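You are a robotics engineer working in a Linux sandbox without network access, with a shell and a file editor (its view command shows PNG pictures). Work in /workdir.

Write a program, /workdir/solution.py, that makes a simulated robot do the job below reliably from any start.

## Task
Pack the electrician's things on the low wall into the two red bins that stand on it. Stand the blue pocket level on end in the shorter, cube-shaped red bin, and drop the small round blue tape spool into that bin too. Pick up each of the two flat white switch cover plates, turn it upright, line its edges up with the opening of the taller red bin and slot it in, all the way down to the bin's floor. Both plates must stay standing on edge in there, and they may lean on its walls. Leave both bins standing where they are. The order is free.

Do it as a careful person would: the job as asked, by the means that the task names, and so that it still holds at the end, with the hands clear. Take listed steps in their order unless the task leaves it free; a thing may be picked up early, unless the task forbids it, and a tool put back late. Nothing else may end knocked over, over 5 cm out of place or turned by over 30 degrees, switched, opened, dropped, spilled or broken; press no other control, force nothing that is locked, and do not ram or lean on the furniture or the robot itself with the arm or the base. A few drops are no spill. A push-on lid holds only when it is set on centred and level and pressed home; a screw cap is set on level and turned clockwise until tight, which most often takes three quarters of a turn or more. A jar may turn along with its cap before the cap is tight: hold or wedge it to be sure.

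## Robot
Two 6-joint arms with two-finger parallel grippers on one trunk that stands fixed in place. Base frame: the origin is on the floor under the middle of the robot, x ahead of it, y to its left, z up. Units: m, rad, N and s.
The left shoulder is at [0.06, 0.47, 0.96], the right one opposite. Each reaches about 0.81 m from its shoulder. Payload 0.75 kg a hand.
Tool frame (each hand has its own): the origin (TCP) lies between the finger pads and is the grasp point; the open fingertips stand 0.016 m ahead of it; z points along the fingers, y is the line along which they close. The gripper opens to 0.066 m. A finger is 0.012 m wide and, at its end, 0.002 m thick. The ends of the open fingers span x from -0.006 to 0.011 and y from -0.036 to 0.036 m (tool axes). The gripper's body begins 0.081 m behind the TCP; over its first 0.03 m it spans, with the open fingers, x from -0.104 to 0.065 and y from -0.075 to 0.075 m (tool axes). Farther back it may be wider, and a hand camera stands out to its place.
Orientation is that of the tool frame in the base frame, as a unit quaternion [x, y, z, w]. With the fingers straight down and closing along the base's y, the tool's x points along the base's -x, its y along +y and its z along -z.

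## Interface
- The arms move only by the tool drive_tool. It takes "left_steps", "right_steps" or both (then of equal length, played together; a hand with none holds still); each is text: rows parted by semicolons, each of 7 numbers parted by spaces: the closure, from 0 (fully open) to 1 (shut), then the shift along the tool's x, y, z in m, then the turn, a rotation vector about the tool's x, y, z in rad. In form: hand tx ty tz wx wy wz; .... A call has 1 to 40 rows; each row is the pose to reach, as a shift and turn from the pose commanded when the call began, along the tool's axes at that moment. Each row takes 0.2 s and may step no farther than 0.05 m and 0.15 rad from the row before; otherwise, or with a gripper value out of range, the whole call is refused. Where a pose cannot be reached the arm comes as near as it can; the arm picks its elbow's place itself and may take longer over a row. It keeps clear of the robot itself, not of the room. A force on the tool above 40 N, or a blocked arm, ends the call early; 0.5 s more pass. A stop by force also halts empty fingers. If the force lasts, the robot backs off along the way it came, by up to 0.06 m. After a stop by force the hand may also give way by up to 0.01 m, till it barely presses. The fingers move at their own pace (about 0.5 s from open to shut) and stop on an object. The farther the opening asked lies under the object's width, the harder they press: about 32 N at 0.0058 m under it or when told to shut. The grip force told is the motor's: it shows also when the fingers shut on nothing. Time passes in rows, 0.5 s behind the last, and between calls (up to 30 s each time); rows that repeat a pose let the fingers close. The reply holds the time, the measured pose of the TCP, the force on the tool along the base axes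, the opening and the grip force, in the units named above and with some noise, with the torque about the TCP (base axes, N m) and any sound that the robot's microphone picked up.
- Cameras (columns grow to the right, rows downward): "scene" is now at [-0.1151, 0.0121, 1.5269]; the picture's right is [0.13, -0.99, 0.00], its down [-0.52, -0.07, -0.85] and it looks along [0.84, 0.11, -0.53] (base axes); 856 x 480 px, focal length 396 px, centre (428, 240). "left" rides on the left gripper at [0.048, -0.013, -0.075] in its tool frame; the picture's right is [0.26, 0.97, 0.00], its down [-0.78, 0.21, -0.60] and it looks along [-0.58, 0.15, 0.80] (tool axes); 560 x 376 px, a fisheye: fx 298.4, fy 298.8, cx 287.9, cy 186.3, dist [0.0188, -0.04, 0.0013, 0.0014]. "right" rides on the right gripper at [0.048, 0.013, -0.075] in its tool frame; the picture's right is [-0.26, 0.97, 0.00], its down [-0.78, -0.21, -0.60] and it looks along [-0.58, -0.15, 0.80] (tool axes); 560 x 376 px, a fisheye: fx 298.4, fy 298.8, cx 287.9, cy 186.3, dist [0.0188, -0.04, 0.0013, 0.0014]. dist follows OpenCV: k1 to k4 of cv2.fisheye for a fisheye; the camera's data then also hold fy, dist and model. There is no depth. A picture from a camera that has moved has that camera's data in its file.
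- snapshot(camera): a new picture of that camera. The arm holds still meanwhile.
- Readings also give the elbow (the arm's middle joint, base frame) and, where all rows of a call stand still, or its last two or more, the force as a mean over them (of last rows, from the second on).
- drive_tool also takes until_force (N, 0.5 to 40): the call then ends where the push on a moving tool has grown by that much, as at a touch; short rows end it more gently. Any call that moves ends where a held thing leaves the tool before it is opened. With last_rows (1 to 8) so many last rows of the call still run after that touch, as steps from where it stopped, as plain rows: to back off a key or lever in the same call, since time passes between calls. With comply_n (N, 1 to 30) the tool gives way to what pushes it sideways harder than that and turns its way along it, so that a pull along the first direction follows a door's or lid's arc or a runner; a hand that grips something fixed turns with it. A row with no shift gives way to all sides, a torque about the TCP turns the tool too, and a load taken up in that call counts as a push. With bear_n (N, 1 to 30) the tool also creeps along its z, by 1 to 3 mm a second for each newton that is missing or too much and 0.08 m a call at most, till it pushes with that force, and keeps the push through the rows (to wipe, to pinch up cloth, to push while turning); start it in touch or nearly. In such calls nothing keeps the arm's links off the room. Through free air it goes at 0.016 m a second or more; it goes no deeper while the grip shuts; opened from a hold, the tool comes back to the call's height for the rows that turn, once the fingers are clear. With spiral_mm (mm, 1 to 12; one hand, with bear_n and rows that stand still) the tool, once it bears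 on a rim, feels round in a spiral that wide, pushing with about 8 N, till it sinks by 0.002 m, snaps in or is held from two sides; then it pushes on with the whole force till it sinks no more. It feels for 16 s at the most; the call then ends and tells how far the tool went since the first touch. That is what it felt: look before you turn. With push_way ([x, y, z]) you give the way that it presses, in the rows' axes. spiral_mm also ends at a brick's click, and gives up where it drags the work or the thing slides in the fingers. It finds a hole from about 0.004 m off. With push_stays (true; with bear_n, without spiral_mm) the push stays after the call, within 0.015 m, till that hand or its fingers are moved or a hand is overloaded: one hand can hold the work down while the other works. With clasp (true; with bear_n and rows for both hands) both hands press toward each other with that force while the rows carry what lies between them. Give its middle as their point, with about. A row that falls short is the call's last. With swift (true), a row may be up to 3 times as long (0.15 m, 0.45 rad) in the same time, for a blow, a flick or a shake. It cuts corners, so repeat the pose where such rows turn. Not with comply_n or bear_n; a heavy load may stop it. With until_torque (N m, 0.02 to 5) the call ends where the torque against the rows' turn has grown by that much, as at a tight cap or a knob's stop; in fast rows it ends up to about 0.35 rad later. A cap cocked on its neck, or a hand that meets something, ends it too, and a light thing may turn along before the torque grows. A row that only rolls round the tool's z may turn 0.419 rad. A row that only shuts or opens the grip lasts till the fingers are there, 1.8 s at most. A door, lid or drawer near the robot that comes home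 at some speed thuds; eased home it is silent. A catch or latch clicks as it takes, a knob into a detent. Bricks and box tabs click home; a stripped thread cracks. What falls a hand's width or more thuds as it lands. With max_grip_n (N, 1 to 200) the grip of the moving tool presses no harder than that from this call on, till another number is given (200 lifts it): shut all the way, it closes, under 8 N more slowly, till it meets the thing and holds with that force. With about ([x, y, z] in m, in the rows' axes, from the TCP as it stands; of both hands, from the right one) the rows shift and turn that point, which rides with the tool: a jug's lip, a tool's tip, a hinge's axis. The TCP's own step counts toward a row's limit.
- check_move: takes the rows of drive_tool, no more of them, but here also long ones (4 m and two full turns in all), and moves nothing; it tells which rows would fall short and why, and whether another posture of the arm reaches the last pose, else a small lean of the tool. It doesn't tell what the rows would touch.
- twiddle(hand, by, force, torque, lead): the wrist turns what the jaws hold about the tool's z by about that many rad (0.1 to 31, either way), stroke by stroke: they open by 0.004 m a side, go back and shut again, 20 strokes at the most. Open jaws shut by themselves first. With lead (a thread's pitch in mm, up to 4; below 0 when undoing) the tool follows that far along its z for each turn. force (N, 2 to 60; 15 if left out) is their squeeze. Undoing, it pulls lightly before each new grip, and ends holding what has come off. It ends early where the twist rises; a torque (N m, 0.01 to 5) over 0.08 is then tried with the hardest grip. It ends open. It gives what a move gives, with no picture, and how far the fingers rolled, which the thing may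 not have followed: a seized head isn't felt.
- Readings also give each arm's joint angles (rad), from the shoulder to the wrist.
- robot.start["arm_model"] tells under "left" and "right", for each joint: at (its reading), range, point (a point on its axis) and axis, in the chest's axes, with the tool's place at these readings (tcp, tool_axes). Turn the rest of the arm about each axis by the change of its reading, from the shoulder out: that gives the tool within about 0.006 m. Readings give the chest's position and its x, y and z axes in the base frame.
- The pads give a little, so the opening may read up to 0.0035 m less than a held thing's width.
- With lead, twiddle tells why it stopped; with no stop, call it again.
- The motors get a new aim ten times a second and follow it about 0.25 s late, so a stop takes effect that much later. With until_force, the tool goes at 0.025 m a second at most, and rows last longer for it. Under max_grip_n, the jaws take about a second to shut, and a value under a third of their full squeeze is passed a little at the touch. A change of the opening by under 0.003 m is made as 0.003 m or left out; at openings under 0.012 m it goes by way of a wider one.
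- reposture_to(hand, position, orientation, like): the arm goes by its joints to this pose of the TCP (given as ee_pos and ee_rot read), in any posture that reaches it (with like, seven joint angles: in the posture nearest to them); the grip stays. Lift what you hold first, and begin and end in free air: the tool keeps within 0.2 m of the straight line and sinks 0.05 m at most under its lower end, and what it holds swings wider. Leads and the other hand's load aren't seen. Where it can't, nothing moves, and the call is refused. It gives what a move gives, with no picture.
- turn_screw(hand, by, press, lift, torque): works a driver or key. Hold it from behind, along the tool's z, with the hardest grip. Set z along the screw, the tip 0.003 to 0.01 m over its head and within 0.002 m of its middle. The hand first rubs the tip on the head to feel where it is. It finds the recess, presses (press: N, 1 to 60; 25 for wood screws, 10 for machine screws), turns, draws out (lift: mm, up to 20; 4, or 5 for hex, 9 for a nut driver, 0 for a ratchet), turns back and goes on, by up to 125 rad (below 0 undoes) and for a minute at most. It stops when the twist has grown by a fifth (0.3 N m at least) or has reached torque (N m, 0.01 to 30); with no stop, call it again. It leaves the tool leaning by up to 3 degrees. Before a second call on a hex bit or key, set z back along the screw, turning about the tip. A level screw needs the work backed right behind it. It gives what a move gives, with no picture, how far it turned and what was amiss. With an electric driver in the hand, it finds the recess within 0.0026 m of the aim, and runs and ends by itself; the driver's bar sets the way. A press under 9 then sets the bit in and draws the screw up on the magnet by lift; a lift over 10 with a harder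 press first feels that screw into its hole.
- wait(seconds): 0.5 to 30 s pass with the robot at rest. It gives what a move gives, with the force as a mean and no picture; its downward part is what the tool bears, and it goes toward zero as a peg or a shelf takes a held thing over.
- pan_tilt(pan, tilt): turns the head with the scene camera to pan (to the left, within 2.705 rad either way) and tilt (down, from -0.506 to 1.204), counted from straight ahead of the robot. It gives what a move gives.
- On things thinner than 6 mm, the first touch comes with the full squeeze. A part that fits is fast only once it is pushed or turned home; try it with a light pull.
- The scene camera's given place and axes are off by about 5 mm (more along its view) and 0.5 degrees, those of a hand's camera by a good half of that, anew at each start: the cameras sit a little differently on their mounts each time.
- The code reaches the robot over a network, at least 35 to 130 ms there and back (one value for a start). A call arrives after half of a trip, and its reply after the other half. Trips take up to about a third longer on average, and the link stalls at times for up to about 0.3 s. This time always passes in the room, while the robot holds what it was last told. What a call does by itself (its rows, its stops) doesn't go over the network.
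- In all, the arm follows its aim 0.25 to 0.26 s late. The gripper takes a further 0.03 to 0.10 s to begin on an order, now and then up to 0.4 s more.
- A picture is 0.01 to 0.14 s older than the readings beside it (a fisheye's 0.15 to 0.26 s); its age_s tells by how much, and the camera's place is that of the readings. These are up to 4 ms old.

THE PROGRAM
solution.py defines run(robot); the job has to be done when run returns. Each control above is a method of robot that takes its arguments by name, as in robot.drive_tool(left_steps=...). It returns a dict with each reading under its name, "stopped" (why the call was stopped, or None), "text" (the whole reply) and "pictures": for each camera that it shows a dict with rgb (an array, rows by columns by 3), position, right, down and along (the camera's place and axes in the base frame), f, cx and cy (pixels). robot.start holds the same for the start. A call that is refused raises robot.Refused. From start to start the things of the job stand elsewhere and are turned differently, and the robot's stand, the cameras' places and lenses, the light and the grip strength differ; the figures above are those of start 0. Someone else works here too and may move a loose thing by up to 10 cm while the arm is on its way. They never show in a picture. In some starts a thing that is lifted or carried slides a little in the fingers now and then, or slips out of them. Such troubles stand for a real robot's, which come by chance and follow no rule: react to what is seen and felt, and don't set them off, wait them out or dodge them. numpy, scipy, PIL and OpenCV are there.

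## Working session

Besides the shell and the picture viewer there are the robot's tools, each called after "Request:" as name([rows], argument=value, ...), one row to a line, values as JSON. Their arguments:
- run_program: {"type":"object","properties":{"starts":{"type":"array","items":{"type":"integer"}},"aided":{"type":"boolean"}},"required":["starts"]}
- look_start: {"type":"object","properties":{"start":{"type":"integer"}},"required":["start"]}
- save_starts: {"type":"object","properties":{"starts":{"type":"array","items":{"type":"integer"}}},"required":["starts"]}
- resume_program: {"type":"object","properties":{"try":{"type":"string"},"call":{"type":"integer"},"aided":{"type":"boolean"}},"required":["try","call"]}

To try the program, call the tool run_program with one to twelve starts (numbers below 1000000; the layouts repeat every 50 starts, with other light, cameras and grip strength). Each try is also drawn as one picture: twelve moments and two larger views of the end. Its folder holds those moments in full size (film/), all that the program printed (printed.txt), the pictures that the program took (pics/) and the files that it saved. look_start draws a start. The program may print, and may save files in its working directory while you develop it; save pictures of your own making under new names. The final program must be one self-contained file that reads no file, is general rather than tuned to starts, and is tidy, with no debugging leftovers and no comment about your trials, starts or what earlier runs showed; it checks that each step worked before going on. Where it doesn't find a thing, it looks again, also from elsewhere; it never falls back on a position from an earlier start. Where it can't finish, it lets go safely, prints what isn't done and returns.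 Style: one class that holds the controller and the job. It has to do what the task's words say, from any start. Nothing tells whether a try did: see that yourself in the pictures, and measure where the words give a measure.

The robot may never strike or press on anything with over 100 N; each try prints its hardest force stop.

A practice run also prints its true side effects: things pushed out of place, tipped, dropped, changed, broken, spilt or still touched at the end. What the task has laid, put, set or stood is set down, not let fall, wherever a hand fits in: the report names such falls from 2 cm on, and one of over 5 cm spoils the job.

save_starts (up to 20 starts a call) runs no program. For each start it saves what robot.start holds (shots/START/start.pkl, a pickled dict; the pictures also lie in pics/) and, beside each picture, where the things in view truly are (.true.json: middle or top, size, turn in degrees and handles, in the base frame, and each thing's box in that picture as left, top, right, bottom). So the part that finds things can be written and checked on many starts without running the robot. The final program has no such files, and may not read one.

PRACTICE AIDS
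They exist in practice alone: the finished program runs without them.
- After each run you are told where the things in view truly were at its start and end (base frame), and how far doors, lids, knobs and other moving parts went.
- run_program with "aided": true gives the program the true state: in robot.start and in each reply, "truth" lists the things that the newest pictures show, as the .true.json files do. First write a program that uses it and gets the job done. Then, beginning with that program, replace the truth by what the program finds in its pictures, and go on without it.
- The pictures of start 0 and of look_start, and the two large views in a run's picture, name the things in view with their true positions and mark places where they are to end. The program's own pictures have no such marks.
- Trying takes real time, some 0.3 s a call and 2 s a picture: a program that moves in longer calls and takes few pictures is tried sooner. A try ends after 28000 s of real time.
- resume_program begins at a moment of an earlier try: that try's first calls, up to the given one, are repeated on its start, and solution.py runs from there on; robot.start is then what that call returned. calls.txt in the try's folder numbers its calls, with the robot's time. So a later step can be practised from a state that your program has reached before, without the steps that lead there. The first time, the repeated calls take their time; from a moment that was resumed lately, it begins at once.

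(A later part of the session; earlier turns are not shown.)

```bash
cd /workdir/dev; ls -la; wc -l p*.py harness.py devtools.py; cat build.sh; cat p1_base.py
```

```text
total 184
drwxr-xr-x 2 agent agent  4096 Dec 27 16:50 .
drwxr-xr-x 8 agent agent  4096 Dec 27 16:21 ..
-rwxr-xr-x 1 agent agent   266 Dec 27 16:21 build.sh
-rw-r--r-- 1 agent agent  1545 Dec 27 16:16 devtools.py
-rw-r--r-- 1 agent agent  1581 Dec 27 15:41 e1.py
-rw-r--r-- 1 agent agent  1053 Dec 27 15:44 e2.py
-rw-r--r-- 1 agent agent  1148 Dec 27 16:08 e3.py
-rw-r--r-- 1 agent agent  2766 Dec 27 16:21 harness.py
-rw-r--r-- 1 agent agent  4019 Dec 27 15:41 lib.py
-rw-r--r-- 1 agent agent   897 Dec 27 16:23 off.py
-rw-r--r-- 1 agent agent 16038 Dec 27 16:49 p1_base.py
-rw-r--r-- 1 agent agent 31934 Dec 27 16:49 p2_ctrl.py
-rw-r--r-- 1 agent agent 15551 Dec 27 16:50 p3_job.py
-rw-r--r-- 1 agent agent   636 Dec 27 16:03 sheet.py
-rw-r--r-- 1 agent agent   923 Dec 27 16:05 t1.py
-rw-r--r-- 1 agent agent  2964 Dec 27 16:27 t10.py
-rw-r--r-- 1 agent agent   529 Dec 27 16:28 t11.py
-rw-r--r-- 1 agent agent   242 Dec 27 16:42 t12.py
-rw-r--r-- 1 agent agent  3543 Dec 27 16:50 t13.py
-rw-r--r-- 1 agent agent  2411 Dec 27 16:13 t2.py
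-rw-r--r-- 1 agent agent   558 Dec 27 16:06 t3.py
-rw-r--r-- 1 agent agent  2032 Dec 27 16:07 t4.py
-rw-r--r-- 1 agent agent  1191 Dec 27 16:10 t5.py
-rw-r--r-- 1 agent agent  1034 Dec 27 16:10 t6.py
-rw-r--r-- 1 agent agent   778 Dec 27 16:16 t7.py
-rw-r--r-- 1 agent agent  1333 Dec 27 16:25 t8.py
-rw-r--r-- 1 agent agent   817 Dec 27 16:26 t9.py
-rw-r--r-- 1 agent agent  8164 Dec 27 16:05 track.py
-rw-r--r-- 1 agent agent  3073 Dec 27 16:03 vis.py
-rw-r--r-- 1 agent agent  1788 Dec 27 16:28 x1.py
-rw-r--r-- 1 agent agent   564 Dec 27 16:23 x2.py
-rw-r--r-- 1 agent agent  1855 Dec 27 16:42 x3.py
  381 p1_base.py
  563 p2_ctrl.py
  250 p3_job.py
   39 harness.py
   25 devtools.py
 1258 total
#!/bin/bash
cd /workdir/dev
if [ "$1" = final ]; then cat p1_base.py p2_ctrl.py p3_job.py p4_run.py > ../solution.py
else cat p1_base.py p2_ctrl.py p3_job.py devtools.py harness.py $1 > ../solution.py; fi
python3 -m py_compile ../solution.py && wc -l ../solution.py
"""Packs the level, the tape spool and both cover plates into the two red bins.

One Kalman filter holds the places of the things together with the errors of the cameras'
mounts and of the arms' joints. It is fed by fitting the things' outlines to the pictures.
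Every grasp and path is chosen by a search over a model of the hands and the things.
"""
import itertools
import math
from functools import lru_cache
from types import SimpleNamespace as Record

import cv2
import numpy as np
from scipy.ndimage import gaussian_filter1d
from scipy.spatial import ConvexHull
from scipy.spatial.transform import Rotation

HANDS = ("left", "right")
DEG = math.pi / 180
X, Y, Z = np.eye(3)
WALL_TOP, WALL_WIDTH = 0.872, 0.116
BIN_FLOOR, BIN_WALL = 0.004, 0.003
FULL_GAP = 0.066
FINGERTIP = np.array([0.003, 0.0, 0.016])
CAMERA = np.array([0.048, 0.0, -0.075])
WOOD = np.array([100.0, 82.0, 63.0])


# ---------------------------------------------------------------- rigid motions

def frame(position=(0, 0, 0), turn=(0, 0, 0)):
    """A pose from a position and a rotation vector."""
    pose = np.eye(4)
    pose[:3, :3] = cv2.Rodrigues(np.array(turn, float))[0]
    pose[:3, 3] = position
    return pose


def spin(axis, angle):
    return frame(turn=axis * angle)


def turn_of(pose):
    return Rotation.from_matrix(pose[:3, :3]).as_rotvec()


def inverse(pose):
    result = np.eye(4)
    result[:3, :3] = pose[:3, :3].T
    result[:3, 3] = -pose[:3, 3] @ pose[:3, :3]
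    return result


def carried(pose, points):
    return points @ pose[:3, :3].T + pose[:3, 3]


def between(a, b, share):
    step = inverse(a) @ b
    return a @ frame(step[:3, 3] * share, turn_of(step) * share)


def apart(a, b):
    """Distance and angle between two poses."""
    cosine = (np.sum(a[:3, :3] * b[:3, :3]) - 1) / 2
    return np.linalg.norm(a[:3, 3] - b[:3, 3]), math.acos(max(-1.0, min(1.0, cosine)))


def subdivided(poses, step, turn):
    """The poses with others put between them, at most step and turn apart."""
    path = [poses[0]]
    for a, b in zip(poses, poses[1:]):
        distance, angle = apart(a, b)
        count = max(1, math.ceil(max(distance / step, angle / turn)))
        path += [between(a, b, k / count) for k in range(1, count)] + [b]
    return path


def pointing(heading, tilt, roll=0.0):
    """Fingers tilted from straight down toward a heading; with no roll the camera is below."""
    return spin(Z, heading) @ spin(Y, math.pi - tilt) @ spin(Z, roll)


def hanging(heading):
    """A thing's long axis straight down, with its width toward a heading."""
    return spin(Z, heading - math.pi / 2) @ spin(Y, math.pi / 2)


def heading_of(vector):
    return math.atan2(vector[1], vector[0])


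def wrapped(angle, period=2 * math.pi):
    return (angle + period / 2) % period - period / 2


def unit(vectors):
    return vectors / (np.linalg.norm(vectors, axis=-1, keepdims=True) + 1e-12)


# ---------------------------------------------------------------- solids

def box(low, high):
    return np.array(list(itertools.product(*zip(low, high))), float)


def ring(length, width, radius, z, steps=4):
    """Points round a rectangle with rounded corners."""
    points = []
    for k, (sx, sy) in enumerate(((1, 1), (-1, 1), (-1, -1), (1, -1))):
        for angle in np.linspace(k, k + 1, steps) * math.pi / 2:
            points.append([sx * (length / 2 - radius) + radius * math.cos(angle),
                           sy * (width / 2 - radius) + radius * math.sin(angle), z])
    return np.array(points)


def solid(corners, spacing=0.007):
    """A convex solid, as its faces' planes and points along its edges."""
    hull = ConvexHull(corners)
    planes = np.unique(hull.equations.round(6), axis=0)
    touches = np.abs(corners @ planes[:, :3].T + planes[:, 3]) < 1e-5
    points = [corners[hull.vertices]]
    for i, j in itertools.combinations(hull.vertices, 2):
        if np.sum(touches[i] & touches[j]) >= 2:
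            count = int(np.linalg.norm(corners[i] - corners[j]) / spacing) + 2
            points.append(np.linspace(corners[i], corners[j], count)[1:-1])
    return Record(points=np.vstack(points), planes=planes, counts=[len(planes)])


def joined(solids):
    return Record(points=np.vstack([s.points for s in solids]),
                  planes=np.vstack([s.planes for s in solids]),
                  counts=[n for s in solids for n in s.counts])


def placed(body, pose):
    normals = body.planes[:, :3] @ pose[:3, :3].T
    planes = np.column_stack([normals, body.planes[:, 3] - normals @ pose[:3, 3]])
    return Record(points=carried(pose, body.points), planes=planes, counts=body.counts)


def firsts(body):
    return np.cumsum([0] + body.counts[:-1])


def clearance(a, b, limit=0.06):
    """About the distance between two bodies, up to limit; below zero where they overlap."""
    least = limit
    for one, other in ((a, b), (b, a)):
        low, high = other.points.min(0) - limit, other.points.max(0) + limit
        near = one.points[np.all((one.points > low) & (one.points < high), axis=1)]
        if len(near):
            heights = other.planes[:, :3] @ near.T + other.planes[:, 3:]
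            least = min(least, min(part.max(0).min() for part in np.split(heights, firsts(other)[1:])))
    return least


def room(body, poses, obstacles, needed=-1.0, limit=0.02):
    """The least clearance of a body over some poses; it stops looking once under needed."""
    least = limit
    for pose in poses:
        least = min(least, clearance(placed(body, pose), obstacles, limit))
        if least <= needed:
            break
    return least


def first_hit(body, origin, rays, swell=0.0):
    """How far each ray runs till it meets the body, grown by swell."""
    height = (body.planes[:, :3] @ origin + body.planes[:, 3] - swell)[:, None]
    slope = body.planes[:, :3] @ rays.T + 1e-12
    run = -height / slope
    enters = np.maximum.reduceat(np.where(slope < 0, run, -np.inf), firsts(body))
    leaves = np.minimum.reduceat(np.where(slope > 0, run, np.inf), firsts(body))
    return np.where((enters < leaves) & (enters > 0), enters, np.inf).min(0)


def bin_model(length, width, height):
    low, high = -height / 2, height / 2
    skins = [np.vstack([ring(length - 0.017, width - 0.017, 0.006, low),
                        ring(length - 0.010, width - 0.010, 0.009, low + 0.0035),
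                        ring(length, width, 0.009, high - 0.004)]),
             np.vstack([ring(length + 0.006, width + 0.006, 0.012, z) for z in (high - 0.004, high - 0.001)])]
    half = np.array([length, width]) / 2
    parts = [box([*(0.006 - half), low], [*(half - 0.006), low + BIN_FLOOR])]
    for axis, side in itertools.product((0, 1), (-1, 1)):
        corners = []
        for z, outer, inner in ((low, -0.005, -0.005 - BIN_WALL), (high, 0.003, -BIN_WALL)):
            for out, along in itertools.product((outer, inner), (-1, 1)):
                corner = [0, 0, z]
                corner[axis] = side * (half[axis] + out)
                corner[1 - axis] = along * (half[1 - axis] + outer - 0.003)
                corners.append(corner)
        parts.append(np.array(corners))
    return Record(size=np.array([length, width, height]), colour="red", skins=skins,
                  hulls=[solid(skin) for skin in skins], body=joined([solid(part) for part in parts]))


def block_model(length, width, height, radius, colour, steps=2):
    skin = np.vstack([ring(length, width, radius, z, steps) for z in (-height / 2, height / 2)])
    return Record(size=np.array([length, width, height]), colour=colour, skins=[skin], body=solid(skin))


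MODELS = {"tall bin": bin_model(0.098, 0.088, 0.135),
          "cube bin": bin_model(0.100, 0.100, 0.095),
          "level": block_model(0.1695, 0.0315, 0.0215, 0.001, "blue"),
          "spool": block_model(0.052, 0.052, 0.013, 0.0259, "blue", 6),
          "plate": block_model(0.114, 0.070, 0.0055, 0.0005, "pale")}

# Slices of a finger: z, x from and to, y from and to (counted from half the opening).
FINGER = ((0.016, -0.003, 0.009, 0.000, 0.002), (-0.030, -0.020, 0.020, 0.003, 0.023),
          (-0.050, -0.027, 0.026, 0.004, 0.026), (-0.075, -0.027, 0.026, 0.005, 0.026))
# The corners between which the hand's camera sees a finger's outline.
FINGER_OUTLINE = np.array([[0.0129, 0.0126, -0.008], [0.0079, 0.0025, 0.016], [0.0079, 0.0001, 0.016],
                           [-0.0017, 0.0, 0.016], [-0.0102, 0.0023, -0.008]])


@lru_cache(maxsize=None)
def fingers_model(millimetres):
    return joined([solid(np.array([[x, side * (millimetres / 2000 + y), z]
                                   for z, x0, x1, y0, y1 in FINGER for x in (x0, x1) for y in (y0, y1)]))
                   for side in (-1, 1)])


@lru_cache(maxsize=None)
def palm_model(hand):
    """The gripper behind its fingers: rail, motor, wrist, the block on its back, the camera."""
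    y = -0.013 if hand == "left" else 0.013
    block = np.array([[x, side, z] for side in (-0.026, 0.026)
                      for x, z in ((-0.100, -0.093), (-0.114, -0.122), (-0.075, -0.139), (-0.060, -0.110))])
    return joined([solid(part) for part in (
        box((-0.020, -0.076, -0.100), (0.017, 0.076, -0.074)),
        box((-0.041, -0.020, -0.140), (0.030, 0.020, -0.086)),
        box((-0.045, -0.045, -0.225), (0.045, 0.045, -0.135)), block,
        box((0.015, y - 0.013, -0.095), (0.065, y + 0.013, -0.072)))])


@lru_cache(maxsize=None)
def hand_model(hand, millimetres):
    return joined([fingers_model(millimetres), palm_model(hand)])


WALL = solid(box((0, -1, -WALL_TOP), (WALL_WIDTH, 1, 0)), 0.012)
LINK = solid(box((-0.04, -0.04, -0.03), (0.04, 0.04, 0.32)), 0.03)


# ---------------------------------------------------------------- pictures

def project(lens, camera, points):
    """Pixels of points in the base frame."""
    local = carried(inverse(camera), points)
    if lens.dist is None:
        return local[:, :2] / np.maximum(local[:, 2:], 1e-3) * lens.focal + lens.centre
    radius = np.hypot(local[:, 0], local[:, 1]) + 1e-12
    angle = np.arctan2(radius, local[:, 2])
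    bent = angle * np.polyval([*lens.dist[::-1], 1], np.minimum(angle, 1.4) ** 2)
    return local[:, :2] * (bent / radius)[:, None] * lens.focal + lens.centre


def rays_of(lens, camera, pixels):
    """Directions of pixels in the base frame."""
    flat = (pixels - lens.centre) / lens.focal
    if lens.dist is None:
        return unit(np.column_stack([flat, np.ones(len(flat))])) @ camera[:3, :3].T
    angle = bent = np.hypot(flat[:, 0], flat[:, 1]) + 1e-12
    for _ in range(8):
        angle = bent / np.polyval([*lens.dist[::-1], 1], angle ** 2)
    return np.column_stack([flat * (np.sin(angle) / bent)[:, None], np.cos(angle)]) @ camera[:3, :3].T


def sampled(image, pixels):
    return cv2.remap(image, pixels.astype(np.float32), None, cv2.INTER_LINEAR)


def ramp(value, low, high):
    return np.clip((value - low) / (high - low), 0, 1)


def likeness(colour, rgb):
    """How much pixels look like a colour, from 0 to 1."""
    total = rgb.sum(-1) + 20
    if colour == "red":
        return ramp((rgb[..., 0] - rgb[..., 1]) / total, 0.18, 0.32)
    if colour == "blue":
        return ramp((rgb[..., 2] - rgb[..., 0]) / total, 0.07, 0.18)
    return ramp(np.abs(rgb[..., 0] - rgb[..., 2]) / total, 0.115, 0.07) * ramp(total, 170, 320)


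def silhouette(eye, corners, focal):
    """Points along the outline of a convex solid, and the outline's direction at each."""
    sights = corners - eye
    along = unit(sights.mean(0))
    across = unit(np.cross(along, [0.3, 0.9, 0.1]))
    flat = sights @ np.array([across, np.cross(along, across)]).T / np.maximum(sights @ along, 1e-3)[:, None]
    rim = corners[cv2.convexHull(flat.astype(np.float32), returnPoints=False)[:, 0]]
    edges = np.roll(rim, -1, 0) - rim
    middles = rim + edges / 2 - eye
    lengths = focal * np.linalg.norm(np.cross(edges, middles), axis=1) / np.sum(middles ** 2, 1) + 1e-6
    ends = np.cumsum(lengths)
    count = int(np.clip(ends[-1] / 3, 24, 160))
    runs = (np.arange(count) + 0.5) * ends[-1] / count
    k = np.searchsorted(ends, runs)
    return rim[k] + edges[k] * (1 - (ends[k] - runs) / lengths[k])[:, None], unit(edges[k])


def find_edges(view, pixels, normals, colour, reach):
    """Where, along each outward normal, a patch of that colour ends, and how plainly."""
    offsets = np.arange(-reach - 4, reach + 4.01, 0.5)
    line = pixels[:, None] + normals[:, None] * offsets[:, None]
    tangents = (normals[:, ::-1] * [1, -1])[:, None]
    rgb = gaussian_filter1d(sum(sampled(view.image, line + k * tangents) for k in (-1, 0, 1)) / 3, 1.2, axis=1)
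    free = sampled(view.free, line) > 0.99
    inside, outside, offsets = rgb[:, 4:-12], rgb[:, 12:-4], offsets[8:-8]
    step = np.linalg.norm(inside - outside, axis=-1) + 1e-6
    brighter = (outside - inside).sum(-1) / ((outside + inside).sum(-1) + 20)
    if colour == "wall":
        score = ramp(brighter, 0.05, 0.3) * ramp(outside.sum(-1), 280, 420)
    elif colour == "dark":
        score = ramp(brighter, 0.03, 0.45)
    elif colour == "pale":
        score = likeness(colour, inside) * ramp(step / (np.linalg.norm(inside, axis=-1) + 10), 0.04, 0.3)
        score *= np.where(brighter > 0, 0.6, 1)
    else:
        score = likeness(colour, inside) - likeness(colour, outside)
    score = score * free[:, 2:-14] * free[:, 14:-2]
    fall, way = -np.gradient(rgb, axis=1), (inside - outside) / step[..., None]
    sharpness = np.clip((fall[:, 8:-8] * way).sum(-1) / step, 0, 0.3)
    best = np.argmax(score * (1 + 2 * sharpness) * np.exp(-0.5 * (offsets / reach) ** 2), axis=1)
    rows, around = np.arange(len(best)), np.arange(-4, 5)
    peak = (fall[rows[:, None], best[:, None] + 8 + around] * way[rows, best][:, None]).sum(-1)
    peak = np.maximum(peak - 0.4 * peak.max(1, keepdims=True), 0) + 1e-9
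    return offsets[best] + peak @ around / 2 / peak.sum(1), score[rows, best]


def blot_match(likely, outline, reach):
    """Slides an outline over a map; gives the scores of the shifts, and the shifts."""
    corner = np.floor(outline.min(0)).astype(int) - 5
    size = np.ceil(outline.max(0)).astype(int) + 6 - corner
    inside = np.zeros(size[::-1], np.uint8)
    cv2.fillConvexPoly(inside, cv2.convexHull(np.round((outline - corner) * 16).astype(np.int32)), 1, shift=4)
    border = cv2.dilate(inside, np.ones((5, 5), np.uint8)) - inside
    kernel = (inside / inside.sum() - 0.7 * border / border.sum()).astype(np.float32)
    columns, rows = (np.arange(c - reach, c + s + reach) for c, s in zip(corner, size))
    patch = sampled(likely, np.dstack(np.meshgrid(columns, rows)))
    shifts = np.dstack(np.meshgrid(*[np.arange(-reach, reach + 1)] * 2)).reshape(-1, 2)
    return cv2.matchTemplate(patch, kernel, cv2.TM_CCORR).ravel(), shifts


def best_of(candidates, rate, enough, least):
    """The candidate whose clearance, counted up to enough, most outweighs its cost.

    Candidates are pairs of a cost (in metres of clearance) and a choice. rate gets a choice and
    the clearance that it needs to win; it gives a record with a clearance, or None.
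    """
    best = None
    for cost, choice in sorted(candidates, key=lambda pair: pair[0]):
        needed = max(least, best.score + cost) if best else least
        if needed >= enough:
            break
        rated = rate(choice, needed)
        if rated and rated.clearance > needed:
            rated.score = min(rated.clearance, enough) - cost - getattr(rated, "cost", 0)
            if not best or rated.score > best.score:
                best = rated
    return best


def choices(*options):
    """Every combination of options, each a mapping from a value to its cost, as candidates."""
    return [(sum(option[value] for option, value in zip(options, choice)), choice)
            for choice in itertools.product(*options)]


def costs(values, rate, best=0):
    return {value: rate * abs(value - best) for value in values}


class Setback(Exception):
    """A step didn't work; the scene has to be looked at afresh."""
```

```bash
cd /workdir/dev; sed -n 1,330p p2_ctrl.py
```

```text
class Packer:
    """The controller and the job."""

    MOUNT = {"scene": slice(0, 6), "left": slice(6, 12), "right": slice(12, 18)}
    JOINTS = {"left": slice(18, 24), "right": slice(24, 30)}
    NAMES = ("wall", "tall bin", "cube bin", "level", "spool", "first plate", "second plate")

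    def __init__(self, robot):
        self.robot = robot
        self.reading = robot.start
        self.arms = {hand: self.read_arm(hand) for hand in HANDS}
        self.angles = {hand: self.read_joints(hand) for hand in HANDS}
        self.things = {name: Record(name=name, model=MODELS.get("plate" if "plate" in name else name),
                                    slot=slice(30 + 6 * k, 36 + 6 * k), pose=None, holder=None,
                                    packed=False, match=0.0, shown=0)
                       for k, name in enumerate(self.NAMES)}
        self.wall, self.tall, self.cube, self.level, self.spool, *self.plates = self.things.values()
        spread = [0.005] * 3 + [0.6 * DEG] * 3 + ([0.002, 0.002, 0.004] + [0.35 * DEG] * 3) * 2
        spread += [angle * DEG for angle in (1, 1, 1.3, 3, 2.5, 3)] * 2 + [0] * 6 * len(self.things)
        self.state = np.zeros(len(spread))
        self.covariance = np.diag(np.square(spread))
        self.gains = {}
        self.clutter = []

    # ------------------------------------------------------------ the arms' geometry

    def read_arm(self, hand):
        model = self.robot.start["arm_model"][hand]
        shoulder, elbow, wrist = (np.array(model["point"][k]) for k in (1, 3, 5))
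        upper, fore = elbow - shoulder, wrist - elbow
        limits, q = np.delete(np.array(model["range"]), 2, 0), np.delete(self.reading[f"{hand}_joint angles"], 2)
        return Record(shoulder=shoulder + np.round(self.reading["chest position"], 3),
                      upper=np.linalg.norm(upper), fore=np.linalg.norm(fore),
                      palm=np.linalg.norm(model["tcp"] - wrist),
                      crook=model["at"][3] - math.acos(unit(upper) @ unit(fore)),
                      sense=model["axis"][0][2], low=limits[:, 0] + 0.06, high=limits[:, 1] - 0.06,
                      aim=None, goal=q, ways=np.zeros(6), trim=np.zeros(6),
                      gap=FULL_GAP, calibrated_at=q)

    def read_joints(self, hand):
        """The joint readings, refined by the finer reading of the tool's position."""
        q = np.delete(self.reading[f"{hand}_joint angles"], 2)
        here = self.links(hand, q)[2][:3, 3]
        slope = np.array([self.links(hand, q + 1e-5 * way)[2][:3, 3] - here for way in np.eye(6)]).T * 1e5
        return q + np.linalg.pinv(slope, rcond=0.1) @ (self.reading[f"{hand}_ee_pos"] - here)

    def joints(self, hand):
        return self.angles[hand]

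    def links(self, hand, q):
        """Poses of the upper arm, the forearm and the tool."""
        arm = self.arms[hand]
        upper = frame(arm.shoulder, Z * arm.sense * q[0]) @ spin(Y, q[1] + arm.crook)
        fore = upper @ frame(Z * arm.upper, Y * (q[2] - arm.crook))
        wrist = fore @ frame(Z * arm.fore, Z * arm.sense * q[3]) @ spin(Y, q[4])
        return upper, fore, wrist @ frame(Z * arm.palm, Z * arm.sense * q[5])

    def tool_at(self, hand, q, state=None):
        """Where the tool truly is when the joints read q."""
        return self.links(hand, q + (self.state if state is None else state)[self.JOINTS[hand]])[2]

    def tool(self, hand):
        return self.tool_at(hand, self.joints(hand))

    def postures(self, hand, pose):
        """The joint readings that put the tool at a pose."""
        arm = self.arms[hand]
        wrist = pose[:3, 3] - pose[:3, 2] * arm.palm - arm.shoulder
        cosine = (wrist @ wrist - arm.upper ** 2 - arm.fore ** 2) / (2 * arm.upper * arm.fore)
        if not -0.99 < cosine < math.cos(0.2):
            return []
        bend, heading = math.acos(cosine), heading_of(wrist)
        lean = (math.atan2(math.hypot(wrist[0], wrist[1]), wrist[2])
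                - math.atan2(arm.fore * math.sin(bend), arm.upper + arm.fore * cosine))
        rest = (spin(Z, heading) @ spin(Y, lean + bend))[:3, :3].T @ pose[:3, :3]
        found = []
        for flip in (1, -1):
            q = np.array([arm.sense * heading, lean - arm.crook, bend + arm.crook,
                          arm.sense * math.atan2(flip * rest[1, 2], flip * rest[0, 2]),
                          flip * math.acos(max(-1.0, min(1.0, rest[2, 2]))),
                          arm.sense * math.atan2(flip * rest[2, 1], -flip * rest[2, 0])])
            q -= self.state[self.JOINTS[hand]]
            if np.all(q > arm.low) and np.all(q < arm.high):
                found.append(q)
        return found

    def posture(self, hand, pose, near):
        return min(self.postures(hand, pose), key=lambda q: np.abs(q - near).sum(), default=None)

    def trace(self, hand, poses, start):
        """Joint readings along a path from a posture, or None if the arm can't follow it."""
        path = [start]
        for pose in poses:
            q = self.posture(hand, pose, path[-1])
            if q is None or np.abs(q - path[-1]).max() > 0.7:
                return None
            path.append(q)
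        return path[1:]

    def entry(self, hand, poses):
        """The easiest posture from which the arm can follow a path, with its cost, or None."""
        path = subdivided(poses, 0.025, 0.2)
        traces = [self.trace(hand, path, q) for q in self.postures(hand, poses[0])]
        return min((Record(q=trace[0], cost=max(self.strain(hand, q) for q in trace)) for trace in traces if trace),
                   key=lambda entry: entry.cost, default=None)

    def strain(self, hand, q):
        """A cost for postures that are twisted, stretched or near the wrist's dead point."""
        arm = self.arms[hand]
        return (0.0004 * abs(q[3]) + 0.0001 * abs(q[5]) + 0.01 * max(0, 0.3 - abs(q[4]))
                + 0.01 * max(0, 0.5 - q[2] + arm.crook)
                + 0.01 * max(0, 0.25 - min(np.min(q - arm.low), np.min(arm.high - q))))

    # ------------------------------------------------------------ what stands in the way

    def place(self, thing):
        return self.tool(thing.holder) @ thing.pose if thing.holder else thing.pose

    def held(self, hand):
        return next((thing for thing in self.things.values() if thing.holder == hand), None)

    def obstacles(self, *but, wall=True):
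        bodies = [placed(thing.model.body, thing.pose) for thing in self.things.values()
                  if thing.pose is not None and not thing.holder and thing is not self.wall
                  and not any(thing is other for other in but)]
        if wall:
            bodies.append(placed(WALL, self.wall.pose))
        return joined(bodies + self.clutter)

    def fence_off(self):
        """Keeps the hands away from whatever stands on the wall beyond the job's things."""
        along = np.concatenate([placed(thing.model.body, thing.pose).points[:, 1]
                                for thing in self.things.values() if thing.model and thing.pose is not None])
        near = self.wall.pose[0, 3]
        self.clutter = [solid(box((near - 0.01, end + side * start, WALL_TOP),
                                  (near + WALL_WIDTH + 0.01, end + side * 0.5, WALL_TOP + height)), 0.015)
                        for side, end in ((-1, along.min()), (1, along.max()))
                        for start, height in ((0.006, 0.075), (0.13, 0.35))]

    # ------------------------------------------------------------ moving

    def lag(self, hand, q, ways):
        """How far the joints come to rest beyond their aim, by weight and by friction."""
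        upper, fore, tool = self.links(hand, q)
        out = unit(np.cross(upper[:3, 1], Z))
        wrist = tool[:3, 3] - tool[:3, 2] * self.arms[hand].palm
        elbow_out, wrist_out, tool_out = ((point - upper[:3, 3]) @ out for point in (fore[:3, 3], wrist, tool[:3, 3]))
        at_shoulder = 0.010 * elbow_out + 0.022 * wrist_out + 0.018 * tool_out + 0.005
        at_elbow = 0.008 * (wrist_out + tool_out - 2 * elbow_out)
        sag = np.array([0, at_shoulder, at_elbow, 0, 0.02 * (tool_out - wrist_out), 0])
        return sag - ways * np.array([0.002, 0.68 * at_shoulder, 0.005, 0.003, 0.004, 0.005])

    def aim_for(self, hand, q):
        """The joint aims that bring the arm from its last goal to q."""
        arm = self.arms[hand]
        arm.ways = np.where(np.abs(q - arm.goal) > 0.001, np.sign(q - arm.goal), arm.ways)
        arm.goal = q
        return q + arm.trim - self.lag(hand, q, arm.ways)

    def order(self, control, **arguments):
        reply = getattr(self.robot, control)(**arguments)
        if "left_ee_pos" in reply:
            self.reading = reply
            self.angles = {hand: self.read_joints(hand) for hand in HANDS}
        return reply

    def drive(self, hand, aims, **options):
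        """Sends tool poses as rows, with the opening last asked for."""
        arm = self.arms[hand]
        aims = subdivided([arm.aim] + aims, 0.045, 0.14)[1:]
        for k in range(0, len(aims), 40):
            steps = [inverse(arm.aim) @ aim for aim in aims[k:k + 40]]
            rows = [[1 - arm.gap / FULL_GAP, *step[:3, 3], *turn_of(step)] for step in steps]
            text = "; ".join(" ".join(f"{value:.5f}" for value in row) for row in rows)
            reply = self.order("drive_tool", **{f"{hand}_steps": text}, **options)
            arm.aim = arm.aim @ steps[-1]
            if reply["stopped"]:
                self.lose_aim(hand)
                raise Setback(f"the {hand} arm was stopped: {reply['stopped']}")

    def lose_aim(self, hand):
        """After a stop the arm aims at about where it is."""
        arm = self.arms[hand]
        arm.goal, arm.ways, arm.trim = self.joints(hand), np.zeros(6), np.zeros(6)
        arm.aim = self.links(hand, arm.goal - self.lag(hand, arm.goal, arm.ways))[2]

    def follow(self, hand, poses, speed=0.08):
        """Moves the tool along straight lines through the poses."""
        arm = self.arms[hand]
        path = subdivided([self.tool_at(hand, arm.goal)] + poses, speed * 0.2, speed * 1.2)[1:]
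        postures = self.trace(hand, path, arm.goal)
        if postures is None:
            raise Setback(f"a path is out of the {hand} arm's reach")
        aims = [self.links(hand, self.aim_for(hand, q))[2] for q in postures]
        self.drive(hand, aims + aims[-1:])

    def settle(self, hand, tolerance=0.002):
        """Corrects the aim till the readings are at the goal."""
        arm = self.arms[hand]
        for _ in range(3):
            q = self.joints(hand)
            distance, angle = apart(self.tool_at(hand, q), self.tool_at(hand, arm.goal))
            if distance < tolerance and angle < 8 * tolerance:
                return
            short = np.where(np.abs(arm.goal - q) > 0.002, arm.goal - q, 0)
            onward = short * arm.ways >= 0
            arm.trim = np.clip(arm.trim + np.where(onward, 0.8, 0.4) * short, -0.02, 0.02)
            arm.ways = np.where(onward | (np.abs(short) < 0.004), arm.ways, -arm.ways)
            self.drive(hand, [self.links(hand, self.aim_for(hand, arm.goal))[2]] * 2)

    def set_gap(self, hand, gap):
        arm = self.arms[hand]
        arm.gap = gap
        self.drive(hand, [arm.aim] * 3)

    def swing(self, hand, q):
        """Moves by the joints, in stretches short enough to stay on the planned path."""
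        arm = self.arms[hand]
        start = arm.goal
        count = max(1, math.ceil(np.max(np.abs(q - start) * [1, 1, 1, 0.7, 1, 0.4]) / 0.9))
        arm.trim = np.zeros(6)
        for k in range(1, count + 1):
            aim = self.aim_for(hand, start + (q - start) * k / count)
            pose = self.links(hand, aim)[2]
            try:
                reply = self.order("reposture_to", hand=hand, position=pose[:3, 3].tolist(),
                                   orientation=Rotation.from_matrix(pose[:3, :3]).as_quat().tolist(),
                                   like=np.insert(aim, 2, 0).tolist())
            except self.robot.Refused as refusal:
                self.lose_aim(hand)
                raise Setback(f"the {hand} arm refused a move: {refusal}") from None
            arm.aim = pose
            if reply["stopped"]:
                self.lose_aim(hand)
                raise Setback(f"the {hand} arm was stopped: {reply['stopped']}")

    def route(self, hand, start, goal):
        """Postures from start to goal between which the hand and its load stay clear."""
        obstacles, load = self.obstacles(), self.held(hand)
        model = hand_model(hand, round(max(self.arms[hand].gap, self.reading[f"{hand}_finger_gap"]) * 1000))
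        if load:
            model = joined([model, placed(load.model.body, load.pose)])

        def room_at(q):
            return clearance(placed(model, self.tool_at(hand, q)), obstacles, 0.04)

        def detours(q):
            shifts = ((0, 0.05), (0, 0.1), (0, 0.16), (0.06, 0.03), (0.06, 0.1), (0.13, 0.06), (0.2, 0.15))
            moved = [(back, up, self.posture(hand, frame((-back, 0, up)) @ self.tool_at(hand, q), q))
                     for back, up in shifts]
            return [(0.02 * up + 0.04 * back, via) for back, up, via in moved if via is not None]

        @lru_cache(maxsize=None)
        def stretch(a, b):
            a, b = np.array(a), np.array(b)
            count = math.ceil(np.abs(b - a) @ [0.6, 0.6, 0.5, 0.2, 0.3, 0.12] / 0.04) + 2
            return min(room_at(q) for q in np.linspace(a, b, count))

        def rate(vias, _):
            stops = [tuple(q) for q in (start, *vias, goal)]
            return Record(stops=[*vias, goal], clearance=min(map(stretch, stops, stops[1:])))

        first, middle, last = detours(start), detours((start + goal) / 2), detours(goal)
        candidates = [(0, [])] + [(cost, [via]) for cost, via in first + middle + last]
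        candidates += [(a + b, [one, two]) for (a, one), (b, two) in itertools.product(first, last)]
        enough = min(0.035, room_at(start), room_at(goal))
        best = best_of(candidates, rate, enough, min(0.012, enough - 0.004))
        if not best:
            raise Setback(f"no clear way for the {hand} arm")
        return best.stops

    def travel(self, hand, q):
        for stop in self.route(hand, self.arms[hand].goal, q):
            self.swing(hand, stop)

    def parking(self, hand):
        y = self.arms[hand].shoulder[1]
        return self.postures(hand, frame((0.27, y + math.copysign(0.08, y), 1.16)) @ pointing(0, 0))[0]

    # ------------------------------------------------------------ the filter

    def put(self, thing, pose, spread, holder=None):
        """Starts a thing's estimate afresh, in the base frame or in that of the hand that holds it."""
        thing.pose, thing.holder = pose, holder
        self.covariance[thing.slot] = self.covariance[:, thing.slot] = 0
        self.blur(thing.slot, spread)

    def blur(self, slot, spread):
        self.covariance[slot, slot] += np.diag(np.square(spread))

    def doubt(self, thing, shift, turn):
        """Allows that a thing on the wall has slid and turned."""
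        self.blur(thing.slot, [shift, shift, 0, 0, 0, turn])

    @staticmethod
    def corrected(thing, state):
        """A thing's pose with its part of a state; held things turn about the grip."""
        error = state[thing.slot]
        pivot = np.zeros(3) if thing.holder else thing.pose[:3, 3]
        return frame(pivot + error[:3], error[3:]) @ frame(-pivot) @ thing.pose

    def poses_in(self, view, state):
        """The camera's pose and the things' poses that a state stands for."""
        tools = {hand: self.tool_at(hand, view.joints[hand], state) for hand in HANDS}
        mount = state[self.MOUNT[view.camera]]
        camera = tools.get(view.camera, np.eye(4)) @ view.mount @ frame(mount[:3], mount[3:])
        return [camera] + [tools.get(thing.holder, np.eye(4)) @ self.corrected(thing, state)
                           for thing in self.things.values() if thing.pose is not None]

    def take(self, camera):
        """A new picture, in colours set by the wall's wood, with the robot's own parts masked."""
        self.order("wait", seconds=0.5)
        picture = self.order("snapshot", camera=camera)["pictures"][camera]
        told = frame(picture["position"])
        told[:3, :3] = Rotation.from_matrix(np.array([picture[k] for k in ("right", "down", "along")]).T).as_matrix()
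        joints = {hand: self.joints(hand) for hand in HANDS}
        lens = Record(focal=np.array([picture["f"], picture.get("fy", picture["f"])]),
                      centre=np.array([picture["cx"], picture["cy"]]) - 0.5, dist=picture.get("dist"))
        mount = told if camera == "scene" else inverse(self.links(camera, joints[camera])[2]) @ told
        view = Record(camera=camera, lens=lens, mount=mount, joints=joints, image=picture["rgb"].astype(np.float32))
        pose = self.poses_in(view, self.state)[0]
        height, width = view.image.shape[:2]
        grid = np.dstack(np.meshgrid(np.arange(1.5, width, 4), np.arange(1.5, height, 4)))
        rays = rays_of(lens, pose, grid.reshape(-1, 2))
        covered = np.zeros(len(rays), bool)
        for hand in HANDS:
            upper, fore, tool = self.links(hand, joints[hand] + self.state[self.JOINTS[hand]])
            parts = [placed(fingers_model(round(self.reading[f"{hand}_finger_gap"] * 1000)), tool)]
            if hand != camera:
                parts += [placed(palm_model(hand), tool), placed(LINK, fore), placed(LINK, upper)]
```

```bash
cd /workdir/dev; sed -n 330,570p p2_ctrl.py
```

```text
                parts += [placed(palm_model(hand), tool), placed(LINK, fore), placed(LINK, upper)]
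            covered |= np.isfinite(first_hit(joined(parts), pose[:3, 3], rays, 0.003 if hand == camera else 0.005))
        if lens.dist is not None:
            covered |= rays @ pose[:3, 2] < math.cos(1.0)
        view.free = cv2.resize(1 - covered.reshape(grid.shape[:2]).astype(np.float32), (width, height))
        if self.wall.pose is not None:
            self.balance(view, pose)
        return view

    def balance(self, view, camera):
        along = camera[1, 3] * (view.camera != "scene") + np.linspace(-0.35, 0.35, 100)
        spots = carried(self.wall.pose, np.array([[x, y, 0] for x in (0.035, 0.06, 0.085) for y in along]))
        pixels = project(view.lens, camera, spots)[None]
        rgb = sampled(view.image, pixels)[sampled(view.free, pixels) > 0.99] + 1
        wood = rgb[(rgb[:, 0] > 1.25 * rgb[:, 2]) & (rgb[:, 0] < 1.45 * rgb[:, 1]) & (rgb[:, 1] > 25)]
        if len(wood) > 40 and camera[2, 3] > WALL_TOP + 0.08:
            self.gains[view.camera] = WOOD / np.median(wood, axis=0)
        view.image *= np.asarray(self.gains.get(view.camera, 1), np.float32)

    def outline(self, view, camera, thing, pose, others):
        """The points of a thing's outline that the picture should show, with pixels and normals."""
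        eye = camera[:3, 3]
        if thing is self.wall:
            edge = inverse(pose) @ [*eye, 1]
            along = edge[1] + np.tan(np.linspace(-1.2, 1.2, 80)) * math.hypot(edge[0], edge[2])
            points = carried(pose, np.outer(along[(np.abs(along) < 0.7) & (edge[0] < -0.012) & (edge[2] > 0)], Y))
            ways, inward = np.tile(Y, (len(points), 1)), X + Z
        else:
            parts = [silhouette(eye, carried(pose, skin), view.lens.focal[0]) for skin in thing.model.skins]
            if len(parts) == 2:
                for k, (points, ways) in enumerate(list(parts)):
                    alone = np.isinf(first_hit(placed(thing.model.hulls[1 - k], pose), eye, unit(points - eye), 0.0004))
                    parts[k] = points[alone], ways[alone]
            points, ways = (np.vstack(part) for part in zip(*parts))
            inward = pose[:3, 3] - points
        pixels = project(view.lens, camera, points)
        normals = unit(project(view.lens, camera, points + ways * 1e-4) - pixels)[:, ::-1] * [1, -1]
        normals *= -np.sign(np.sum(normals * (project(view.lens, camera, points + inward * 1e-3) - pixels), 1))[:, None]
        shown = (points - eye) @ camera[:3, 2] > 0.02
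        if shown.any():
            shown &= sampled(view.free, pixels[:, None] + normals[:, None] * [[-3], [3]]).min(1) > 0.99
            for body in others:
                hit = first_hit(body, eye, unit(points - eye), 0.001)
                shown &= hit > np.linalg.norm(points - eye, axis=1) - 0.004
        return points[shown], pixels[shown], normals[shown]

    def fit(self, view, only=None):
        """Fits the outlines to a picture; gives the new state and how well each thing matches."""
        known = [thing for thing in self.things.values() if thing.pose is not None]
        values, vectors = np.linalg.eigh(self.covariance)
        root = (vectors * np.sqrt(np.maximum(values, 0)))[:, values > 1e-12]
        before = np.array(self.poses_in(view, self.state))
        steps = [np.array(self.poses_in(view, self.state + 1e-3 * way)) @ np.linalg.inv(before) for way in root.T]
        twists = np.array([np.column_stack([s[:, :3, 3], s[:, [2, 0, 1], [1, 2, 0]]]) for s in steps]).T * 1e3
        amounts, dropped = np.zeros(root.shape[1]), set()
        for stage, widest in enumerate((45, 30, 20, 12, 7, 4, 3, 3)):
            camera, *poses = self.poses_in(view, self.state + root @ amounts)
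            bodies = [None if thing is self.wall else placed(thing.model.body, pose) for thing, pose in zip(known, poses)]
            slopes, misses, weights, noises, reaches, report = [], [], [], [], [], {}
            for k, (thing, pose) in enumerate(zip(known, poses)):
                if only and not any(thing is other for other in only):
                    continue
                others = [body for j, body in enumerate(bodies) if j != k and body
                          and (thing is self.wall or apart(pose, poses[j])[0] < 0.4)]
                points, pixels, normals = self.outline(view, camera, thing, pose, others)
                report[thing.name] = Record(match=0.0, shown=len(points), pixels=pixels, found=pixels[:0])
                if len(points) < 4:
                    continue
                pull = np.column_stack([np.sum((project(view.lens, camera, points + 1e-5 * axis) - pixels) * normals, 1)
                                        for axis in (X, Y, Z)]) * 1e5
                slope = np.hstack([pull, np.cross(points, pull)]) @ (twists[:, k + 1] - twists[:, 0])
                reach = round(np.clip(2.5 * np.linalg.norm(slope, axis=1).max() + 2, 3, widest))
                miss, plain = find_edges(view, pixels, normals, thing.model.colour if thing.model else "wall", reach)
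                noise = np.hypot(0.45, 0.0005 * np.linalg.norm(pull, axis=1))
                good = plain > 0.3
                report[thing.name].match = np.mean(good * np.exp(-0.5 * (miss / (1.5 * noise)) ** 2))
                report[thing.name].found = (pixels + normals * miss[:, None])[good]
                if stage == 6 and report[thing.name].match < 0.3:
                    dropped.add(thing.name)
                if thing.name not in dropped:
                    slopes.append(slope[good])
                    misses.append(miss[good] + slope[good] @ amounts)
                    weights.append(plain[good] * min(0.35, 16 / len(points)))
                    noises.append(noise[good])
                    reaches.append(np.full(good.sum(), reach))
            information = np.eye(len(amounts))
            if not slopes:
                amounts = 0 * amounts
                break
            slope, miss, weight, noise, reach = map(np.concatenate, (slopes, misses, weights, noises, reaches))
            for narrowing in (2, 4, 6, 8):
                scale = np.maximum(reach / narrowing, noise)
                trust = weight / scale ** 2 / (1 + ((miss - slope @ amounts) / (2 * scale)) ** 2) ** 2
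                information = np.eye(len(amounts)) + slope.T @ (slope * trust[:, None])
                amounts = np.linalg.solve(information, slope.T @ (trust * miss))
        return Record(state=self.state + root @ amounts, covariance=root @ np.linalg.solve(information, root.T),
                      report=report, surprise=amounts @ amounts)

    def absorb(self, view):
        """Takes what a picture tells into the filter."""
        for hand, arm in self.arms.items():
            moved = min(1.0, np.abs(view.joints[hand] - arm.calibrated_at).max())
            self.blur(self.JOINTS[hand], np.array([0.05, 0.08, 0.1, 0.2, 0.2, 0.2]) * DEG * math.sqrt(moved))
            arm.calibrated_at = view.joints[hand]
        result = self.fit(view)
        self.state, self.covariance = result.state, result.covariance
        for name, seen in result.report.items():
            thing = self.things[name]
            thing.pose, thing.match, thing.shown = self.corrected(thing, self.state), seen.match, seen.shown
            self.state[thing.slot] = 0
            if thing is not self.wall and not thing.holder:
                self.doubt(thing, 0.0003, 0.2 * DEG)
        return view

    def sight_fingers(self, hand):
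        """Finds how a hand's camera sits on its mount, from where it shows the open fingers."""
        view, slot = self.take(hand), self.MOUNT[hand]
        view.free[:] = 1
        points, ways = [], []
        for side, k in itertools.product((-1, 1), (0, 2, 3)):
            a, b = (FINGER_OUTLINE[k:k + 2] + Y * self.reading[f"{hand}_finger_gap"] / 2) * [1, side, 1]
            points += list(np.linspace(a, b, 12)[1:-1])
            ways += [side * unit(a - b)] * 10
        points, ways = np.array(points), np.array(ways)

        def pixels_at(error, shift=0.0):
            return project(view.lens, view.mount @ frame(error[:3], error[3:]), points + shift * ways)

        error, prior = np.zeros(6), np.linalg.inv(self.covariance[slot, slot])
        for reach in (25, 20, 12, 8, 5, 3):
            pixels = pixels_at(error)
            normals = unit(pixels_at(error, 1e-4) - pixels)[:, ::-1] * [1, -1]
            miss, plain = find_edges(view, pixels, normals, "dark", reach)
            slope = np.array([np.sum((pixels_at(error + 1e-6 * way) - pixels) * normals, 1) for way in np.eye(6)]).T * 1e6
            miss += slope @ error
            for scale in (reach, reach / 3, reach / 5):
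                trust = 0.2 * (plain > 0.2) / scale ** 2 / (1 + ((miss - slope @ error) / scale) ** 2) ** 2
                information = prior + slope.T @ (slope * trust[:, None])
                error = np.linalg.solve(information, slope.T @ (trust * miss))
        if np.mean((plain > 0.2) & (np.abs(miss - slope @ error) < 1)) > 0.7:
            self.state[slot], self.covariance[slot, slot] = error, np.linalg.inv(information)

    def look(self, camera):
        return self.absorb(self.take(camera))

    def trial(self, view, thing, pose, spread):
        """Starts a thing afresh at a pose; gives how well the picture bears that out, and the pose fitted."""
        self.put(thing, pose, spread, thing.holder)
        result = self.fit(view, [thing])
        seen = result.report[thing.name]
        return seen.match * seen.shown / (seen.shown + 10) - 0.002 * result.surprise, self.corrected(thing, result.state)

    def choose(self, view, thing, poses, spread):
        """Starts a thing afresh at whichever of some poses the picture bears out best."""
        score, pose = max((self.trial(view, thing, pose, spread) for pose in poses), key=lambda pair: pair[0])
        self.put(thing, pose, spread, thing.holder)
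        return score

    # ------------------------------------------------------------ finding things

    def find_wall(self, view):
        """The wall's near edge, where its white face meets its darker top."""
        camera = self.poses_in(view, self.state)[0]
        xs, ys = np.arange(0.35, 0.8, 0.002), np.linspace(-0.4, 0.4, 81)
        spots = np.array([[x, y, WALL_TOP] for x in xs for y in ys])
        bright = np.median(sampled(view.image, project(view.lens, camera, spots).reshape(len(xs), -1, 2)).sum(-1), 1)
        edge = xs[np.argmin(gaussian_filter1d(bright, 1.5, order=1))]
        self.put(self.wall, frame((edge, 0, WALL_TOP)), [0.008, 0, 0, 0, 0, 0])
        self.balance(view, camera)

    def sightings(self, view, model):
        """Poses on the wall at which a model covers a blot of its colour, best first."""
        camera = self.poses_in(view, self.state)[0]
        likely = likeness(model.colour, view.image)
        if model.colour == "pale":
            likely *= ramp(view.image.sum(-1), 330, 420)
        middle, height = self.wall.pose[0, 3] + WALL_WIDTH / 2, WALL_TOP + model.size[2] / 2
        yaws = [0] if model is MODELS["spool"] else np.arange(0, 90 if model is MODELS["cube bin"] else 180, 10) * DEG
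        found = []
        for y, yaw in itertools.product(np.arange(-0.75, 0.76, 0.05), yaws):
            pose = frame((middle, y, height), Z * yaw)
            outline = project(view.lens, camera, carried(pose, np.vstack(model.skins)))
            scores, shifts = blot_match(likely, outline, 22)
            if scores.max() < 0.4:
                continue
            rays = rays_of(view.lens, camera, project(view.lens, camera, pose[None, :3, 3]) + shifts)
            spots = camera[:3, 3] + rays * (height - camera[2, 3]) / rays[:, 2:]
            scores[(np.abs(spots[:, 0] - middle) > WALL_WIDTH / 2) | (np.abs(spots[:, 1] - y) > 0.028)] = 0
            k = np.argmax(scores)
            score = scores[k]
            if model.colour == "pale":
                slot = carried(frame(spots[k], Z * yaw), np.outer([-0.007, 0, 0.007], X))
                score += 0.15 * (1 - sampled(likely, project(view.lens, camera, slot)[None]).mean()) - 0.1
            if score > 0.4:
                found.append((score, frame(spots[k], Z * yaw)))
        return sorted(found, key=lambda pair: -pair[0])

    def offers(self, view, thing, spread):
        """A thing's likeliest places in a picture, each with a score."""
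        tried, found = [], []
        for score, pose in self.sightings(view, thing.model):
            if len(tried) < 5 and all(apart(pose, other)[0] > 0.025 for other in tried):
                tried.append(pose)
                for turn in (0, 90 * DEG) if thing is self.tall else (0,):
                    match, fitted = self.trial(view, thing, pose @ spin(Z, turn), spread)
                    if match > 0.35:
                        found.append((match + score, fitted))
        thing.pose = None
        return found

    def taken(self, thing, pose):
        """Whether a place belongs to another thing that looks like this one."""
        body = placed(thing.model.body, pose)
        return any(apart(pose, other.pose)[0] < {"red": 0.08, "pale": 0.06, "blue": 0.03}[thing.model.colour]
                   or thing.model.colour == "blue" and clearance(body, placed(other.model.body, other.pose)) < -0.004
                   for other in self.things.values()
                   if other.model and other.model.colour == thing.model.colour and other.pose is not None
                   and not other.holder)

    def find(self, view, wanted):
        """Finds things anew in a picture from the head; gives those that aren't there."""
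        spread = [0.007, 0.005, 0, 0, 0, 5 * DEG]
        for thing in wanted:
            thing.pose = thing.holder = None
        for colour in ("red", "blue", "pale"):
            group = [thing for thing in wanted if thing.model.colour == colour]
            kinds = {id(thing.model): thing for thing in group}
            offers = {kind: self.offers(view, thing, spread) for kind, thing in kinds.items()}
            ranked = [(*offer, thing) for thing in group for offer in offers[id(thing.model)]]
            for _, pose, thing in sorted(ranked, key=lambda offer: -offer[0]):
                if thing.pose is None and not self.taken(thing, pose):
                    self.put(thing, pose, spread)
        self.absorb(view)
        return [thing for thing in wanted if thing.pose is None]
```

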